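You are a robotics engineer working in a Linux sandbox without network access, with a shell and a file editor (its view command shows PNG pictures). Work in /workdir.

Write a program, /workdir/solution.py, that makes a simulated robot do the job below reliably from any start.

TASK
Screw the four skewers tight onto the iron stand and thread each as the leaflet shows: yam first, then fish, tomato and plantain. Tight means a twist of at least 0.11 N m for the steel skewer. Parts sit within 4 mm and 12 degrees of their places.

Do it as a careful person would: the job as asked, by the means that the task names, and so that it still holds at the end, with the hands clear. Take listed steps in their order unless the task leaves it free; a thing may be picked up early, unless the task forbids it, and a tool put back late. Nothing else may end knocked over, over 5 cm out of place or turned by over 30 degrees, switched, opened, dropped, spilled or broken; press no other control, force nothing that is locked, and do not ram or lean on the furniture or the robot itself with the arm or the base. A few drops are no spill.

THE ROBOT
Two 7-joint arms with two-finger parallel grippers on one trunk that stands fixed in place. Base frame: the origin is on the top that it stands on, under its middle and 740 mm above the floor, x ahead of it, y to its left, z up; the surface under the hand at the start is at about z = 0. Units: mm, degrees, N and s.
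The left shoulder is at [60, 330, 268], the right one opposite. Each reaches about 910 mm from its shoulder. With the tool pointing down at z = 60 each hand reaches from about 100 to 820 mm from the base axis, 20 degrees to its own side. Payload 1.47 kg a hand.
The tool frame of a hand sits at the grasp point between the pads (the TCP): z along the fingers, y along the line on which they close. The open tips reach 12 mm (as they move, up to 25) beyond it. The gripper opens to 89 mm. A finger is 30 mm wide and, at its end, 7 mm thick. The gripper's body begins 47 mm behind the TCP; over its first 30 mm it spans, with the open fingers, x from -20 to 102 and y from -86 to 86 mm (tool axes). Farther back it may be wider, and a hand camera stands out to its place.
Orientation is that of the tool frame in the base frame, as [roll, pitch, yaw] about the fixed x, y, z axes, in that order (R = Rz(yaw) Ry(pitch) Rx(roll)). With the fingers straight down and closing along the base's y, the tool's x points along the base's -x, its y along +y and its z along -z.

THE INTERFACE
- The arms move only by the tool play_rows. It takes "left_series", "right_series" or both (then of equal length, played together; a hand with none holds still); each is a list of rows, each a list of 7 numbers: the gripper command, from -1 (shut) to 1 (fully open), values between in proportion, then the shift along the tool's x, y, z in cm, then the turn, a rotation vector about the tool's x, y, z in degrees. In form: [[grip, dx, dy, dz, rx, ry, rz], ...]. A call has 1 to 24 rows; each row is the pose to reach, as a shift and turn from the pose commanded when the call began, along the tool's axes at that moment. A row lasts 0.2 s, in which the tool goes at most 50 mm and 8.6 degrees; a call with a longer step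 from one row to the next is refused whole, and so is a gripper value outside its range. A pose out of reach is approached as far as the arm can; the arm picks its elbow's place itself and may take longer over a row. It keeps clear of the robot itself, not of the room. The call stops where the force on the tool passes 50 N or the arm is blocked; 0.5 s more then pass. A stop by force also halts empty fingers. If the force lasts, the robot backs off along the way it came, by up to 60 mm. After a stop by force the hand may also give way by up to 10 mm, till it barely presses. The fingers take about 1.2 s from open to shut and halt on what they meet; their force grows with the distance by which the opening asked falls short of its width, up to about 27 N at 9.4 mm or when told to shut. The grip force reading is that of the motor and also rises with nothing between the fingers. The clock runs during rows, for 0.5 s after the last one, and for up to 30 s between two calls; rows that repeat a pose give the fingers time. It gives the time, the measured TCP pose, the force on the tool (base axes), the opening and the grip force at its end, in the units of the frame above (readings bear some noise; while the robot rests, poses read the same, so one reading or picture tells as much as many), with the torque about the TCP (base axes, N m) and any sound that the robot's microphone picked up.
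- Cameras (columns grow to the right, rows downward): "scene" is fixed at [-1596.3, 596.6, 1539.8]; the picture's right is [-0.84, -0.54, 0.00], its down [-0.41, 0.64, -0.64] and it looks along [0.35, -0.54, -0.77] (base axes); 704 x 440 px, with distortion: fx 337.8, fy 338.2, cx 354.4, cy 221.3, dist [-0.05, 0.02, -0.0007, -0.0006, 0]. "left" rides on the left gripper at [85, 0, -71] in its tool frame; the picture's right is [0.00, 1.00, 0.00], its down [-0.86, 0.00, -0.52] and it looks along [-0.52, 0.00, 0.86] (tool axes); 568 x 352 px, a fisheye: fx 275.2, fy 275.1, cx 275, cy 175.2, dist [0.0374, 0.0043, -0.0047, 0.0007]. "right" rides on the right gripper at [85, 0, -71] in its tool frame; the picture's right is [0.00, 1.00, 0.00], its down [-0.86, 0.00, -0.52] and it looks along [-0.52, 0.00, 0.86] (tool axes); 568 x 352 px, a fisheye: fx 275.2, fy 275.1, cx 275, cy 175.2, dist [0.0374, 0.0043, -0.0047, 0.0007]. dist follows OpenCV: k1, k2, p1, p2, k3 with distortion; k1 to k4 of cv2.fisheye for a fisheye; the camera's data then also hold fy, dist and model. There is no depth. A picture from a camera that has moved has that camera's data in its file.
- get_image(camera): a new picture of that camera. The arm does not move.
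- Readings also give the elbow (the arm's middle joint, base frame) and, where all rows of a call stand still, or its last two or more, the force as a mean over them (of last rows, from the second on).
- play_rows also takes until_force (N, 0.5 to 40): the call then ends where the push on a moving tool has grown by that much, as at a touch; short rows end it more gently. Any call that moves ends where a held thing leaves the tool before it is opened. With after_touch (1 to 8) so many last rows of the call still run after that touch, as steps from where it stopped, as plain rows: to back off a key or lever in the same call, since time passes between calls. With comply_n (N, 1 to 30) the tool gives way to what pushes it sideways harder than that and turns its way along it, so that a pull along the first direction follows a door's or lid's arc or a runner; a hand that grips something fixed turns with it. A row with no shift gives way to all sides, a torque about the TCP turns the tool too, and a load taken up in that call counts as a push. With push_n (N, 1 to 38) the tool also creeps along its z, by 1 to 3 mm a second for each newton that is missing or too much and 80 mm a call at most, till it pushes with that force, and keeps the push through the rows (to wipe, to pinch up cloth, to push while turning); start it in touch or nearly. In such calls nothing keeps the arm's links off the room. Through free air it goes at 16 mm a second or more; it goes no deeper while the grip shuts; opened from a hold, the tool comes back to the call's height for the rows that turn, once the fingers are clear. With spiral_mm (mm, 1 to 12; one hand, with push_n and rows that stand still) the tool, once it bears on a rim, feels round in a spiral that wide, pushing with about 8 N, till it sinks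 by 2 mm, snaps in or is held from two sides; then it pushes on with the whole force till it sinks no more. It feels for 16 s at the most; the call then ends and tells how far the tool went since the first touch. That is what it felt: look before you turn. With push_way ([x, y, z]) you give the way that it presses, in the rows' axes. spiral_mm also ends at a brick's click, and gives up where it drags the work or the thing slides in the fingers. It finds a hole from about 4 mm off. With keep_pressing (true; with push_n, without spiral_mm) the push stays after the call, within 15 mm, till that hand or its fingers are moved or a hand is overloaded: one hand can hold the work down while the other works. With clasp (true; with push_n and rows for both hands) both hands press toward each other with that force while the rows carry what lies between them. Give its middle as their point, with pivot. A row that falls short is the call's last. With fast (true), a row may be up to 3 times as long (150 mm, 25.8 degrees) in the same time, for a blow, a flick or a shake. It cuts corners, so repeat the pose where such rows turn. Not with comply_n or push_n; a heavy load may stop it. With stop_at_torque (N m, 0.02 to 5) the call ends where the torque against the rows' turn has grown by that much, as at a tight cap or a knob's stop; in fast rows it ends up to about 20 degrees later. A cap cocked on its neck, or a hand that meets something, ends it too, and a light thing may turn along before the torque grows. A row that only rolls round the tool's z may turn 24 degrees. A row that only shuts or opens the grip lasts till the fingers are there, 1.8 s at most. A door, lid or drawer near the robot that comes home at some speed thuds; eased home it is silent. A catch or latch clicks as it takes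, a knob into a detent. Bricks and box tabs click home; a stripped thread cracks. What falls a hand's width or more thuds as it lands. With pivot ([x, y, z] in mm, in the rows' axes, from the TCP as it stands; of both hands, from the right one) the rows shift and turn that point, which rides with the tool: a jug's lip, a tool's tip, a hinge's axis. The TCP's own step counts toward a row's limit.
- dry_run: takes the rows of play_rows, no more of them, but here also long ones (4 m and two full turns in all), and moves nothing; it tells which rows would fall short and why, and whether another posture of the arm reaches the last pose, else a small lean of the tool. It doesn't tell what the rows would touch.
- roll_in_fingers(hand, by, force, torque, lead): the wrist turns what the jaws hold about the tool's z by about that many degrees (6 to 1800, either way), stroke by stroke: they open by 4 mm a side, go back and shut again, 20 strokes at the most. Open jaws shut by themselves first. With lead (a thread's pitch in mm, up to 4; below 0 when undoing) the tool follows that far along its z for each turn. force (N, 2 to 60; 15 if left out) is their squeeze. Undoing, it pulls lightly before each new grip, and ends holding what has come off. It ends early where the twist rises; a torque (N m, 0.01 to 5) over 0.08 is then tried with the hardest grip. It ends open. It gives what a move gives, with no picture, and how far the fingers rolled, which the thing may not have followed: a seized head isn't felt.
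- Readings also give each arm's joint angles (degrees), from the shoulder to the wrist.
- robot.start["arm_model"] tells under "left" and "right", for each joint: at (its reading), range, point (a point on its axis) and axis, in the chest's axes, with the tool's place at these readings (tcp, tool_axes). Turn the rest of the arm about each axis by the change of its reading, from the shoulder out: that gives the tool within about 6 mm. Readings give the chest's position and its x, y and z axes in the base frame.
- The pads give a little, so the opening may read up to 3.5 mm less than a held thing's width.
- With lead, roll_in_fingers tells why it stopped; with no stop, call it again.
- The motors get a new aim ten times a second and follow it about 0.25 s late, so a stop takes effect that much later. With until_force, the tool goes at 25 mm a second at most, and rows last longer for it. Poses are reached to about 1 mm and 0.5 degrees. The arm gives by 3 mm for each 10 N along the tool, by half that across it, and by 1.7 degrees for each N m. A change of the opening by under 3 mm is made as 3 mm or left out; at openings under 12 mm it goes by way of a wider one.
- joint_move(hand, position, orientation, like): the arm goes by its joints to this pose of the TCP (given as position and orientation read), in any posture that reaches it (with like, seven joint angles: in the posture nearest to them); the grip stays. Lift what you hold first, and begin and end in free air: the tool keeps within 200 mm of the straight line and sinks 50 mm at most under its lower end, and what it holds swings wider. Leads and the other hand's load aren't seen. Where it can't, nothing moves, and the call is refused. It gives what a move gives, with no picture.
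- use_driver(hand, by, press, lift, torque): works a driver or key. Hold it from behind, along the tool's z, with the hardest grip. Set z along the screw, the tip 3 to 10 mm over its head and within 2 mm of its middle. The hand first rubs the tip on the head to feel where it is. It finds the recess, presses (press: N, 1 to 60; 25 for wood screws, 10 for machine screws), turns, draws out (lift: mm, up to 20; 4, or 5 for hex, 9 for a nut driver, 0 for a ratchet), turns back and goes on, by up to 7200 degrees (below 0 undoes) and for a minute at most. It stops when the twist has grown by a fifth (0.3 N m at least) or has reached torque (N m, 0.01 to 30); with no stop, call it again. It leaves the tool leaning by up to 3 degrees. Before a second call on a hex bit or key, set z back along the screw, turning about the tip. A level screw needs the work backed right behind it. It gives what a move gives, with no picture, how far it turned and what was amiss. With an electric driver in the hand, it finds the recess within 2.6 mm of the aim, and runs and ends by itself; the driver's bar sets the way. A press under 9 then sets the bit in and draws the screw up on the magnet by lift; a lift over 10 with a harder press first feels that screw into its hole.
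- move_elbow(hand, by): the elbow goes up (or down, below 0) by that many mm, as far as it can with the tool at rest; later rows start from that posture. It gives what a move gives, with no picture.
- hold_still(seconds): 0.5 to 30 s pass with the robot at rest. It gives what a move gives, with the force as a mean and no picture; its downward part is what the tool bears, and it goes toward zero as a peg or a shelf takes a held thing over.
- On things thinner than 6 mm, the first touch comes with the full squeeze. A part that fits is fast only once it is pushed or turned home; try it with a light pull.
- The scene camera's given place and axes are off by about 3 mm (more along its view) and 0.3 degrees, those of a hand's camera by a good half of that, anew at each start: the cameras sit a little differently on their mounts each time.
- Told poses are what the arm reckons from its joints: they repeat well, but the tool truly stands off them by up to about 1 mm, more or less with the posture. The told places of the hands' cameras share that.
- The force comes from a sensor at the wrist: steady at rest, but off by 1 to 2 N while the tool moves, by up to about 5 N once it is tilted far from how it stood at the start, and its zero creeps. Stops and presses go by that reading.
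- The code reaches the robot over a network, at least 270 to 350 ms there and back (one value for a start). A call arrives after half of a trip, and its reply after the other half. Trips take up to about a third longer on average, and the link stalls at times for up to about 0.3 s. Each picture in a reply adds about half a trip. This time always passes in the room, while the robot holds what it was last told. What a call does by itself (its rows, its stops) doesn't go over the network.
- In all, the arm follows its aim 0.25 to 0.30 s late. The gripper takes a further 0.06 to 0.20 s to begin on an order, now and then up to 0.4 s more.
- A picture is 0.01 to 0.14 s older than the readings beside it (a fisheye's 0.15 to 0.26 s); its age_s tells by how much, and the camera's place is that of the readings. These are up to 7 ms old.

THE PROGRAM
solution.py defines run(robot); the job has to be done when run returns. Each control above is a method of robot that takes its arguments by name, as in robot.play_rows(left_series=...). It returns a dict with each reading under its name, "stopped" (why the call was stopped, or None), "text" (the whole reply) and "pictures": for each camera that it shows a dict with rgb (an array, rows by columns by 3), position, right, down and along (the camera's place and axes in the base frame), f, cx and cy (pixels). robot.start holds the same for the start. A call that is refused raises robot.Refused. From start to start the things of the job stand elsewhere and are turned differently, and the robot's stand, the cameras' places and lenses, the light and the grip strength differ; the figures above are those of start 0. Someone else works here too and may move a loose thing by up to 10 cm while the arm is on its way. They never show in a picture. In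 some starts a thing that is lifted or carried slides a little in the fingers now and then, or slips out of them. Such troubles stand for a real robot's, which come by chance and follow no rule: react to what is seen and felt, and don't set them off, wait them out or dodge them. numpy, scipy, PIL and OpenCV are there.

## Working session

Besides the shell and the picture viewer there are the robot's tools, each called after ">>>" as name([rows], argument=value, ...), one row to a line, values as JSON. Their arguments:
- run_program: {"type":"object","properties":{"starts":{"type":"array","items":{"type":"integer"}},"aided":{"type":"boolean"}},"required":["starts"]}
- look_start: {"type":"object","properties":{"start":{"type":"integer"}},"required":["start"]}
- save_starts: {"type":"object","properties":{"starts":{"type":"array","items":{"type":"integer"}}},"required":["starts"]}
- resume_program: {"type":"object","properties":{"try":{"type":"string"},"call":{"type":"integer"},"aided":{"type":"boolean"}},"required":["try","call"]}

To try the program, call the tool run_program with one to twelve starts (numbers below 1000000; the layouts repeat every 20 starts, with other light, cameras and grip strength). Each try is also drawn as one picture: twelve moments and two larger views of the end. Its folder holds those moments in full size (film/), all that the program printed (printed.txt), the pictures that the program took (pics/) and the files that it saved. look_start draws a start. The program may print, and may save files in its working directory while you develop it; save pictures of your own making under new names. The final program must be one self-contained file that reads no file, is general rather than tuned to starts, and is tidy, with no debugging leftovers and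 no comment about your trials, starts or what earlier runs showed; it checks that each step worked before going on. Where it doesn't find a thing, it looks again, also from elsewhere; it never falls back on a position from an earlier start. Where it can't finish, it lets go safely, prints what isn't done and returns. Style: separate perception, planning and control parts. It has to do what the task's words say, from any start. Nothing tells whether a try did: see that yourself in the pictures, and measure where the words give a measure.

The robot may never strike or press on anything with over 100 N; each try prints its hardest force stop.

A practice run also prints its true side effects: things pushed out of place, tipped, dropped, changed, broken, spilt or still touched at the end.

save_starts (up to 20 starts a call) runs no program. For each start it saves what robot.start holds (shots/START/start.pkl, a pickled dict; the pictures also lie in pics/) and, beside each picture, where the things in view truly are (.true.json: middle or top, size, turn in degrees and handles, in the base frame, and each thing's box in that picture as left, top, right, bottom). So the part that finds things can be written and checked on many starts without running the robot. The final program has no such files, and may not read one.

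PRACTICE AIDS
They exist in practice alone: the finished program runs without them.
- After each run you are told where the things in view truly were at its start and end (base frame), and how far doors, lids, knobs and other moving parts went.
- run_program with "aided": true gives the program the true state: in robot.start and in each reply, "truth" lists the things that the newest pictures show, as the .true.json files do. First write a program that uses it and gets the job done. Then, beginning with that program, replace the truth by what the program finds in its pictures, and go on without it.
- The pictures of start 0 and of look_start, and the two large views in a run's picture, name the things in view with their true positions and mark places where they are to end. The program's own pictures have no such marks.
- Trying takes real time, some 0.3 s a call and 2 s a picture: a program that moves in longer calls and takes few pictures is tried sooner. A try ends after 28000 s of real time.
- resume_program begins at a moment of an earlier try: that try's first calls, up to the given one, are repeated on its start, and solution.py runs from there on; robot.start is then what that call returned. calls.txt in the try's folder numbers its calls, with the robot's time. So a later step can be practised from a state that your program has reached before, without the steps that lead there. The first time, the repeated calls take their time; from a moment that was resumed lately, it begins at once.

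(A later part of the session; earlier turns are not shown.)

```bash
cd /workdir; sed -n 330,680p src/p6_job.py; cat dev/harness.py; cat dev/rv.py
```

```text
            return pose_putting(foot, at(stand.stud(index), 0.0), USUAL_YAW[hand.side]).at_height(STUD_TOP + DANGLE)

        in_the_way = clear_height(hand.position, stand.stud(index), self.posts(hand), 20.0)
        view = hand.look_from(over_stud(), height=max(in_the_way, STUD_TOP) + DANGLE)
        if not hand.holds():
            raise Setback("the skewer slipped out of the fingers")
        if not self.stand_is_in_place(hand, view):
            self.sight_stand(hand, MOUNTED_TIP + DANGLE)
            hand.travel(over_stud(), height=MOUNTED_TIP + DANGLE)
        stud = stand.stud(index)
        lowest = self.feel_down(hand, foot, stud)
        if lowest < ENGAGED:
            return
        # Well off the stud's middle the foot rests on its top, which shows how far the rod has slid in the fingers.
        foot = foot + [0, 0, lowest - ENGAGED]
        foot = foot + [0, 0, self.feel_down(hand, foot, stud + (6.0, 0.0)) - STUD_TOP]
        if not any(self.feel_down(hand, foot, stud + 1.2 * nudge) < ENGAGED for nudge in NUDGES):
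            raise Setback("the skewer's foot doesn't go over the stud")

    def spin_down(self, hand, index):
        """Run a seated skewer down its thread by the rod, yielding to its side forces between the strokes."""
        stud = self.stands[hand.side].stud(index)
        if hand.holds():
            stud = (stud + hand.position[:2]) / 2
            hand.set_opening(16.0)
            del self.taken_at[hand.side]
        else:
            hand.travel(Pose(at(stud, 175.0), USUAL_YAW[hand.side]), opening=16.0)
        if not hand.move(Pose(at(stud, MOUNTED_TIP - 31), USUAL_YAW[hand.side]), pace=5, touch=4.0):
            hand.to_height(max(hand.aim.position[2], MOUNTED_TIP - 31) + 3)
        free = hand.force
        hand.roll(middle_yaw(hand.side, stud) + 130 - hand.aim.yaw, np.zeros(3))
        for stroke in range(SPIN_STROKES):
            hand.set_opening(0.0)
            if not hand.holds():
                raise Setback("the skewer isn't between the fingers")
            push = hand.force - free
            hand.roll(-260.0, np.zeros(3))
            push = np.clip(push + hand.force - free, -8, 8)
            hand.set_opening(16.0)
            back = 260.0 if stroke < SPIN_STROKES - 1 else USUAL_YAW[hand.side] - hand.aim.yaw
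            hand.roll(back, at(0.15 * push, -0.5))

    def turn_foot(self, hand, stud, steps):
        """One tightening stroke with a fresh grip on the foot; gives the greatest twist that it met."""
        start = hand.twist_about(stud)
        hand.set_opening(0.0)
        if hand.gap < 2 * FOOT_RADIUS - 5:
            raise Setback("the fingers missed the skewer's foot")
        twists = []
        for step in steps:
            turned = pose_putting(PAD_CORNER, hand.aim.point(PAD_CORNER), hand.aim.yaw - step, FOOT_LEAN)
            hand.move(turned, turn_pace=2.5)
            twists.append(hand.twist_about(stud))
        hand.set_opening(FOOT_OPENING)
        zeros = start + (hand.twist_about(stud) - start) * np.cumsum(steps) / sum(steps)
        return float(np.max(twists - zeros))

    def tighten(self, hand, index):
        """The rod is too thin to carry the twist, so the leaning hand takes the foot. Gives the twist reached."""
        stud = self.stands[hand.side].stud(index)
        others = [post for post in self.posts(hand)[1:] if apart(post, stud) > 5]
        yaw = foot_grip_yaw(stud, others)
        hand.rise(185.0)
        hand.lift_elbow()
        hand.opening = FOOT_OPENING
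        hand.move(foot_grip_pose(stud, yaw, 165.0))
        hand.move(foot_grip_pose(stud, yaw, 45.0), pace=20)
        twists = []
        try:
            for grip in range(8):
                loose = max(twists, default=0.0) < 0.06 and grip != 1
                # The pads bite better at some angles on the knurled foot, so each grip starts at another.
                start = foot_grip_pose(stud, yaw if loose else yaw - 8 * (-grip % 3))
                if not hand.move(start, pace=5, touch=None if grip else 6.0):
                    raise Setback("the hand met something on its way to the skewer's foot")
                hand.trim(PAD_CORNER, stud, 0.8)
                twists.append(self.turn_foot(hand, stud, [FOOT_STROKE] if loose else [4.0] * 3))
                if grip and max(twists[1:]) >= SURELY_TIGHT or grip == 3 and max(twists) < 0.06:
                    break
        finally:
            hand.set_opening(FOOT_OPENING)
            hand.shift(150.0 * UP)
            hand.move(Pose(at(stud, 200.0), USUAL_YAW[hand.side]))
        return max(twists)

    def mount(self, index):
        hand = self.use("left")
        self.sight_stand(hand)
        if self.stacks[index] is None:
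            self.seat_skewer(hand, index, self.take_skewer(hand))
            self.stacks[index] = []
        self.spin_down(hand, index)
        self.twists[index] = self.tighten(hand, index)
        if self.twists[index] < TIGHT:
            raise Setback(f"the skewer takes only {self.twists[index]:.2f} N m")

    # ---- food --------------------------------------------------------------------------

    def best_grip(self, hand, pieces):
        for brush in (0.0, BRUSH):
            grips = [grip for piece in pieces
                     for grip in piece_grips(hand.side, piece, self.posts(hand, but=piece), brush)
                     if not any(grip.pose.is_like(pose) for pose in self.refused)]
            if grips:
                return max(grips, key=lambda grip: grip.merit)
        return None

    def crowding(self, food):
        """The other pieces that lie close to a piece of this food."""
        return [thing for thing in self.loose if kind_of(thing) not in (Skewer, food)
                and nearest(self.all_of(food), thing.place, FINGER_ROOM)]

    def approach_piece(self, food):
        """Bring a hand over the piece of this food that is best to take, or else over one that is in its way."""
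        for _ in range(2 * TRIES):
            if not self.all_of(food):
                for side in SHOULDERS:
                    self.survey(side, again=True)
            if not self.all_of(food):
                self.not_confirmed.clear()
                raise Setback(f"no loose {food.name} is in sight")
            hand = self.use(self.side_of(self.all_of(food)[0].place))
            grip = self.best_grip(hand, self.all_of(food)) or self.best_grip(hand, self.crowding(food))
            if grip is None:
                break
            hand.travel(grip.pose.shifted(64.0 * UP), opening=grip.opening)
            if self.confirm(hand, grip.thing):
                closer = self.best_grip(hand, [grip.thing])
                if closer and abs(closer.pose.yaw - grip.pose.yaw) < 20 and closer.pose.lean == grip.pose.lean:
                    return hand, closer
        raise Setback(f"the hand finds no way to take a piece of {food.name}")

    def close_gently(self, hand, food):
        """Close in steps till the pads press with a few newtons, which leaves no dent."""
        opening = food.gentle_opening + food.wider_by
        while opening > food.gentle_opening - 2:
            if hand.opening - opening < 3:  # The fingers make no smaller step.
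                hand.set_opening(food.width + 4)
            hand.set_opening(opening)
            if hand.squeeze > 3.0:
                return
            opening = opening - 0.75 if hand.presses() else min(opening - 0.75, food.gentle_opening)
        raise Setback(f"the fingers closed on no {food.name}")

    def grip_piece(self, hand, grip):
        """Go down round a piece and close the fingers on it."""
        piece, low = grip.thing, grip.pose.position[2]
        hand.opening = grip.opening
        self.refused.append(grip.pose)
        hand.move(grip.pose.shifted(32.0 * UP), settle=True)
        hand.trim(PAD_MIDDLE, piece.place, 1.0)
        if not hand.to_height(low, pace=5, touch=4.0):
            if hand.position[2] > low + 8:
                raise Setback(f"the fingers met something on their way down to the {piece.food.name}")
            hand.shift(1.5 * UP)
        self.refused.pop()
        self.close_gently(hand, piece.food)
        self.loose.remove(piece)
        self.taken_at[hand.side] = hand.aim

    def hole_in_hand(self, hand, piece):
        """The tool offset of the middle of a gripped piece's top."""
        view, top = hand.look(), piece.floor + piece.food.height
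        expected = view.from_tool(view.to_tool(at(piece.place, top)) * [1, 0, 1])
        hole, quality = fit_hole(view, expected, top)
        if quality < 0.55:
            raise Setback(f"the hole of the gripped {piece.food.name} doesn't show")
        place = (hole + piece.place) / 2 if apart(hole, expected) < 2 else hole
        return view.to_tool(at(place, top)) * [1, 0, 1]

    def set_down(self, hand, pose):
        """Lower what the hand holds till it stands or the hand is at this pose, and let go."""
        hand.move(pose.shifted(-1.0 * UP), pace=4, touch=3.0)
        hand.set_opening(hand.gap + 14)
        del self.taken_at[hand.side]
        hand.rise()

    def move_aside(self, hand, grip):
        """Move a piece that is in the way, or that only a leaning hand can take, to a place where another one lay."""
        piece = grip.thing
        places = [place for place in self.free_places if nearest(self.loose, place, FINGER_ROOM) is None
                  and self.side_of(place) == hand.side and apart(place, SHOULDERS[hand.side]) > 225]
        if not places:
            raise Setback(f"there is no free place for the {piece.food.name}")
        place = min(places, key=lambda place: apart(place, piece.place))
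        self.grip_piece(hand, grip)
        goal = hand.aim.shifted(at(place - piece.place, TRAY_FLOOR - piece.floor))
        hand.travel(goal.shifted(40.0 * UP), height=goal.position[2] + 40)
        self.set_down(hand, goal)
        self.loose.append(replace(piece, place=place, floor=TRAY_FLOOR))

    def take_piece(self, food):
        """Grip a piece of this food with an upright hand; gives the hand and the tool offset of the piece's top."""
        for _ in range(TRIES):
            hand, grip = self.approach_piece(food)
            if grip.pose.lean or grip.thing.food is not food:
                self.move_aside(hand, grip)
                continue
            self.grip_piece(hand, grip)
            if grip.thing.floor == TRAY_FLOOR:
                self.free_places.append(grip.thing.place)
            return hand, self.hole_in_hand(hand, grip.thing)
        raise Setback(f"no piece of {food.name} comes free")

    def lower_over_tip(self, hand, underside, release):
        """Lower a held piece round the rod. Tells whether the tip went into its hole."""
        free = hand.force
        for _ in range(6):
            if hand.to_height(release, pace=5, touch=2.5):
                return True
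            push, depth = hand.force - free, MOUNTED_TIP - hand.point(underside)[2]
            if push[2] > 1.5 and not 7 < depth < 18:
                break
            hand.shift(at(np.clip(0.4 * push[:2], -1, 1), 0.0))
        return depth >= 18

    def carry_to_skewer(self, hand, index, food, hole):
        """Bring a held piece over a skewer; gives the tool offset of the piece's underside."""
        stand = self.stands[hand.side]
        yaw = threading_yaw(hand.side, stand, index, hand.aim.yaw)
        view = hand.look_from(pose_putting(hole, at(stand.stud(index), 0.0), yaw).at_height(TRAVEL_HEIGHT))
        if not hand.holds():
            raise Setback(f"the {food.name} slipped out of the fingers")
        slide, quality = slide_of_held(view, hole)
        if not self.stand_is_in_place(hand, view):
            self.sight_stand(hand)
            yaw = threading_yaw(hand.side, stand, index, yaw)
            hand.travel(pose_putting(hole, at(stand.stud(index), 0.0), yaw).at_height(TRAVEL_HEIGHT))
        return hole + [0, 0, food.height + (np.clip(slide, 0, 16) if quality > 0.5 else 0)]

    def slip_on(self, hand, index, food, underside):
        """Lower a held piece round the rod as far as the hand can follow."""
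        stand, yaw = self.stands[hand.side], hand.aim.yaw
        release = max(LOWEST_OVER_SKEWER, self.stack_tops()[index] + 1.5 + underside[2])
        for nudge in NUDGES:
            place = stand.stud(index) + 2.5 * nudge
            hand.move(pose_putting(underside, at(place, MOUNTED_TIP + 8), yaw), pace=15, settle=True)
            hand.trim(underside, place, 0.7)
            if self.lower_over_tip(hand, underside, release):
                return
            hand.rise(MOUNTED_TIP + 8 + underside[2])
        raise Setback(f"the {food.name} doesn't go over the skewer's tip")

    def sits_on_skewer(self, hand, index, food):
        stud, top = self.stands[hand.side].stud(index), self.stack_tops()[index] + food.height
        poses = hand.aim.at_height(TRAVEL_HEIGHT), Pose(at(stud, TRAVEL_HEIGHT), 0.2 * USUAL_YAW[hand.side])
        return any(shows_on_skewer(hand.look_from(pose), food, stud, top) > 0.62 for pose in poses)

    def thread(self, index, food):
        hand, hole = self.take_piece(food)
        underside = self.carry_to_skewer(hand, index, food, hole)
        try:
            self.slip_on(hand, index, food, underside)
        except Setback:
            if hand.holds():  # A piece that has slipped out over the tip may still have gone down the rod.
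                raise
        if food.square:
            hand.set_opening(hand.gap + 3)  # It slides down between the pads, which keep it from spinning.
        hand.set_opening(food.width + 9)
        del self.taken_at[hand.side]
        if not self.sits_on_skewer(hand, index, food):
            raise Setback(f"the {food.name} doesn't show on its skewer")
        self.stacks[index].append(food)

    # ---- the whole ---------------------------------------------------------------------

    def free_hands(self):
        """Put what a hand still holds back where it was taken, open the fingers and lift the hands."""
        for hand in self.hands.values():
            if hand.position[2] > TRAVEL_HEIGHT - 20:
                hand.untangle()
            pose = self.taken_at.get(hand.side)
            if pose is not None and hand.holds():
                hand.travel(pose.shifted(60.0 * UP), height=MOUNTED_TIP + DANGLE)
                self.set_down(hand, pose)
            self.taken_at.pop(hand.side, None)
            if hand.aim.position[2] < TRAVEL_HEIGHT:
                hand.set_opening(max(hand.opening, hand.gap + 10 * hand.holds()))
                with suppress(Setback):  # A stretched arm gets no higher till its hand is upright.
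                    hand.rise()
                hand.move(Pose(at(hand.aim.position, TRAVEL_HEIGHT), hand.aim.yaw))

    def persist(self, step, *arguments):
        """Try a step till it works, looking round afresh after each setback. Tells whether it worked."""
        for _ in range(TRIES):
            try:
                if self.upset:
                    self.free_hands()
                    for side in self.pale:
                        self.survey(side)
                self.upset = False
                step(*arguments)
                return True
            except Setback as setback:
                print(f"Setback: {setback}.")
                self.upset = True
        return False

    def thread_layer(self, food):
        below = list(LAYERS[:LAYERS.index(food)])
        side = self.side_of(self.all_of(food)[0].place) if self.all_of(food) else "left"
        self.persist(lambda: self.sight_stand(self.use(side)))
        for index in MOUNTING_ORDER:
            if self.stacks[index] == below:
                self.persist(self.thread, index, food)

    def work(self):
        if not self.persist(self.first_look):
            return
        for index in MOUNTING_ORDER:
            self.persist(self.mount, index)
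        for food in LAYERS:
            self.thread_layer(food)

    def leave(self):
        self.free_hands()
        for hand in self.hands.values():
            self.park(hand)

    def undone(self):
        for number, index in enumerate(MOUNTING_ORDER, 1):
            stack = self.stacks[index]
            if stack is None:
                yield f"skewer {number} is not on the stand and bears no food"
                continue
            if self.twists[index] < TIGHT:
                yield f"skewer {number} is not tight"
            if len(stack) < len(LAYERS):
                yield f"skewer {number} lacks " + ", ".join(food.name for food in LAYERS[len(stack):])


def run(robot):
    job = Job(robot)
    for part in (job.work, job.leave):
        try:
            part()
        except (Setback, robot.Refused) as trouble:
            print(f"Stopped: {trouble}.")
    undone = list(job.undone())
    twists = ", ".join(f"{job.twists[index]:.2f}" for index in MOUNTING_ORDER)
    print("Not done: " + "; ".join(undone) + "." if undone else f"Done. The skewers took {twists} N m.")


# ---------------- development harness (never in the final program) ----------------
import json as _json, time as _time, traceback as _tb, builtins as _b
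_LOG = open('log.txt', 'w'); _META = []; _S = {'truth': None, 't': 0, 'n': 0, 'ctx': []}
np.set_printoptions(suppress=True, precision=1, linewidth=200)
def _log(*a): _b.print('%6.1f #%d' % (_S['t'], _S['n']), *a, file=_LOG, flush=True)
def print(*a): _log('PRINT', *a); _b.print(*a)
class _Robot:
    def __init__(s, r): s.r = r; s.start = r.start; s.Refused = r.Refused; _S['truth'] = r.start.get('truth')
    def __getattr__(s, n):
        f = getattr(s.r, n)
        def call(**k):
            _S['n'] += 1
            r = f(**k); _S['t'] = r.get('t', _S['t']); _S['truth'] = r.get('truth', _S['truth'])
            if n in ('move_elbow', 'joint_move'): _log(n, k['hand'], np.round(r[k['hand'] + '_joint angles']), r[k['hand'] + '_position'])
            if r.get('stopped') and 'as much' not in r['stopped']: _log('STOP', r['stopped'][:120])
            for l in r['text'].split('\n'):
                if 'heard' in l or 'out of reach' in l or 'fall short' in l: _log('TEXT', l[:200])
            return r
        return call
def _short(x):
    if isinstance(x, Hand): return x.side
    if isinstance(x, Food): return x.name
    if isinstance(x, Grip): return 'Grip(%s %s lean %d open %d)' % (_short(x.thing), round(x.pose.yaw), x.pose.lean, x.opening)
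    if isinstance(x, Piece): return '%s@%s/%.0f q%.2f' % (x.food.name, x.place, x.yaw, x.quality) + ('' if x.floor == 4 else ' floor %.1f' % x.floor)
    if isinstance(x, Fallen): return 'fallen@%s/%.0f q%.2f' % (x.place, x.yaw, x.quality)
    if isinstance(x, Skewer): return 'sk@%s q%.2f' % (x.place, x.quality)
    if isinstance(x, Pose): return 'Pose(%s %.0f %.0f)' % (x.position, x.yaw, x.lean)
    if isinstance(x, View): return 'view'
    if isinstance(x, (tuple, list)): return '(' + ', '.join(_short(y) for y in x) + ')'
    if isinstance(x, float): return '%.2f' % x
    return str(x)
def _trace(owner, name, after=None, quiet=False):
    f = getattr(owner, name) if isinstance(owner, type) else owner[name]
    def g(*a, **k):
        _S['ctx'].append(name)
        try: r = f(*a, **k)
        finally: _S['ctx'].pop()
        if not quiet: _log(name, _short(a[1:]), '->', _short(r), after(*a) if after else '')
        return r
    setattr(owner, name, g) if isinstance(owner, type) else owner.__setitem__(name, g)
def _true(n): return [t for t in _S['truth'] or [] if n in t['name']]
def _stand(job, hand, *a):
    s = job.stands[hand.side]; t = _true('stand')
    return '%s %.2f' % (s.centre, s.yaw) + (' err %s %.1f' % (s.centre - t[0]['centre'][:2], wrap(s.yaw - t[0]['yaw'], 90)) if t else '') + (' mount %s' % hand.mount.error if a and not np.isscalar(a[0]) else '')
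def _state(job, hand, *a): return 'pos %s F %s gap %.1f sq %.1f q %s' % (hand.position, hand.force, hand.gap, hand.squeeze, hand.joints.round().astype(int))
_look = Hand.look
def _look2(h):
    v = _look(h)
    _META.append(dict(tag=_S['ctx'][-1] if _S['ctx'] else '', side=h.side, p=h.position.tolist(), R=h.axes.tolist(), gap=h.gap, t=_S['t'], n=_S['n'], mount=[h.mount.place.tolist(), h.mount.axes.tolist(), h.mount.error.tolist()], truth=[{k: t.get(k) for k in ('name', 'centre', 'yaw', 'tilt')} for t in _S['truth'] or []]))
    return v
Hand.look = _look2
for _n in ('calibrate', 'sight_stand'): _trace(Job, _n, _stand)
for _n in ('first_look', 'survey'): _trace(Job, _n, lambda j, *a: '%d: %s' % (len(j.loose), _short(sorted(j.loose, key=_short))))
for _n in ('turn_foot', 'grip_rod', 'feel_down', 'spin_down', 'grip_piece', 'hole_in_hand', 'lower_over_tip', 'set_down'): _trace(Job, _n, _state)
for _n in ('tighten', 'confirm', 'stand_is_in_place', 'sits_on_skewer', 'move_aside'): _trace(Job, _n)
for _n in ('survey_views', 'seat_skewer', 'carry_to_skewer'): _trace(Job, _n, quiet=True)
for _n in ('slide_of_held', 'shows_on_skewer'): _trace(globals(), _n)
_run = run
def run(robot):
    try: _run(_Robot(robot))
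    except Exception: _log(_tb.format_exc()); raise
    finally: _json.dump(_META, open('meta.json', 'w')); _log('END cpu %.0f' % _time.process_time())
for _n in ('find_fallen', 'sight_fallen', 'lay_ready'): _trace(Job, _n)
_trace(Job, 'close_on_fallen', _state)
_so = Hand.set_opening
def _so2(hand, o):
    _so(hand, o)
    if _S['ctx'][-1:] == ['grip_piece']: _log('step %.1f gap %.1f sq %.1f' % (o, hand.gap, hand.squeeze))
Hand.set_opening = _so2
"""views of runs made with the harness"""
import sys, os, glob, json, numpy as np, cv2, functools
sys.path.insert(0, '/workdir/dev')
src = ''.join(open(f).read() for f in sorted(glob.glob('/workdir/src/p*.py')))
open('/workdir/dev/_all.py', 'w').write(src)
from _all import *
np.set_printoptions(suppress=True, precision=2, linewidth=200, legacy='1.25')
@functools.cache
def meta(d):
    if not d.startswith('/'): d = glob.glob('/workdir/runs/' + d)[-1]
    M = json.load(open(d + '/meta.json'))
    F = sorted([f for f in glob.glob(d + '/pics/*.png') if not os.path.basename(f).startswith('000')], key=lambda f: int(os.path.basename(f).split('_')[0]))
    F = F[-len(M):] if len(F) > len(M) else F
    for m, f in zip(M, F):
        m['file'] = f; m['run'] = d; m['p'] = np.array(m['p']); m['R'] = np.array(m['R'])
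        m['err'] = np.array([k for k in M if k['side'] == m['side']][-1]['mount'][2])
    return M[:len(F)]
def mkview(m):
    d = json.load(open(m['file'][:-4] + '.json')); d['rgb'] = cv2.imread(m['file'])[:, :, ::-1]
    v = View(d, m['p'], m['gap'], Mount(np.array(m['mount'][0]), np.array(m['mount'][1]), m['err'])); v.rgb = d['rgb'].astype(np.float32)
    return v
def atcall(d, n): return min(meta(d), key=lambda m: abs(m['n'] - n))
def tr(m, n): return [t for t in m['truth'] if n in t['name']]
def save(name, ims, cols, scale=1):
    h = max(i.shape[0] for i in ims); w = max(i.shape[1] for i in ims)
    ims = [np.pad(np.clip(i if i.ndim == 3 else np.dstack([i] * 3), 0, 255).astype(np.uint8), ((0, h - i.shape[0] + 1), (0, w - i.shape[1] + 1), (0, 0))) for i in ims]
    while len(ims) % cols: ims.append(np.zeros_like(ims[0]))
    im = np.vstack([np.hstack(ims[i:i + cols]) for i in range(0, len(ims), cols)])
    cv2.imwrite('/workdir/pics/' + name, cv2.resize(im, None, fx=scale, fy=scale, interpolation=cv2.INTER_CUBIC if scale > 1 else cv2.INTER_AREA)[:, :, ::-1])
if __name__ == '__main__':
    ims = []
    for a in sys.argv[1:]:
        d, ns = a.split(':')
        for n in ns.split(','): m = atcall(d, int(n)); print(m['file'], m['tag'], m['p']); ims.append(cv2.imread(m['file'])[:, :, ::-1])
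    save('a.png', ims, 2 if len(ims) < 5 else 3)
```

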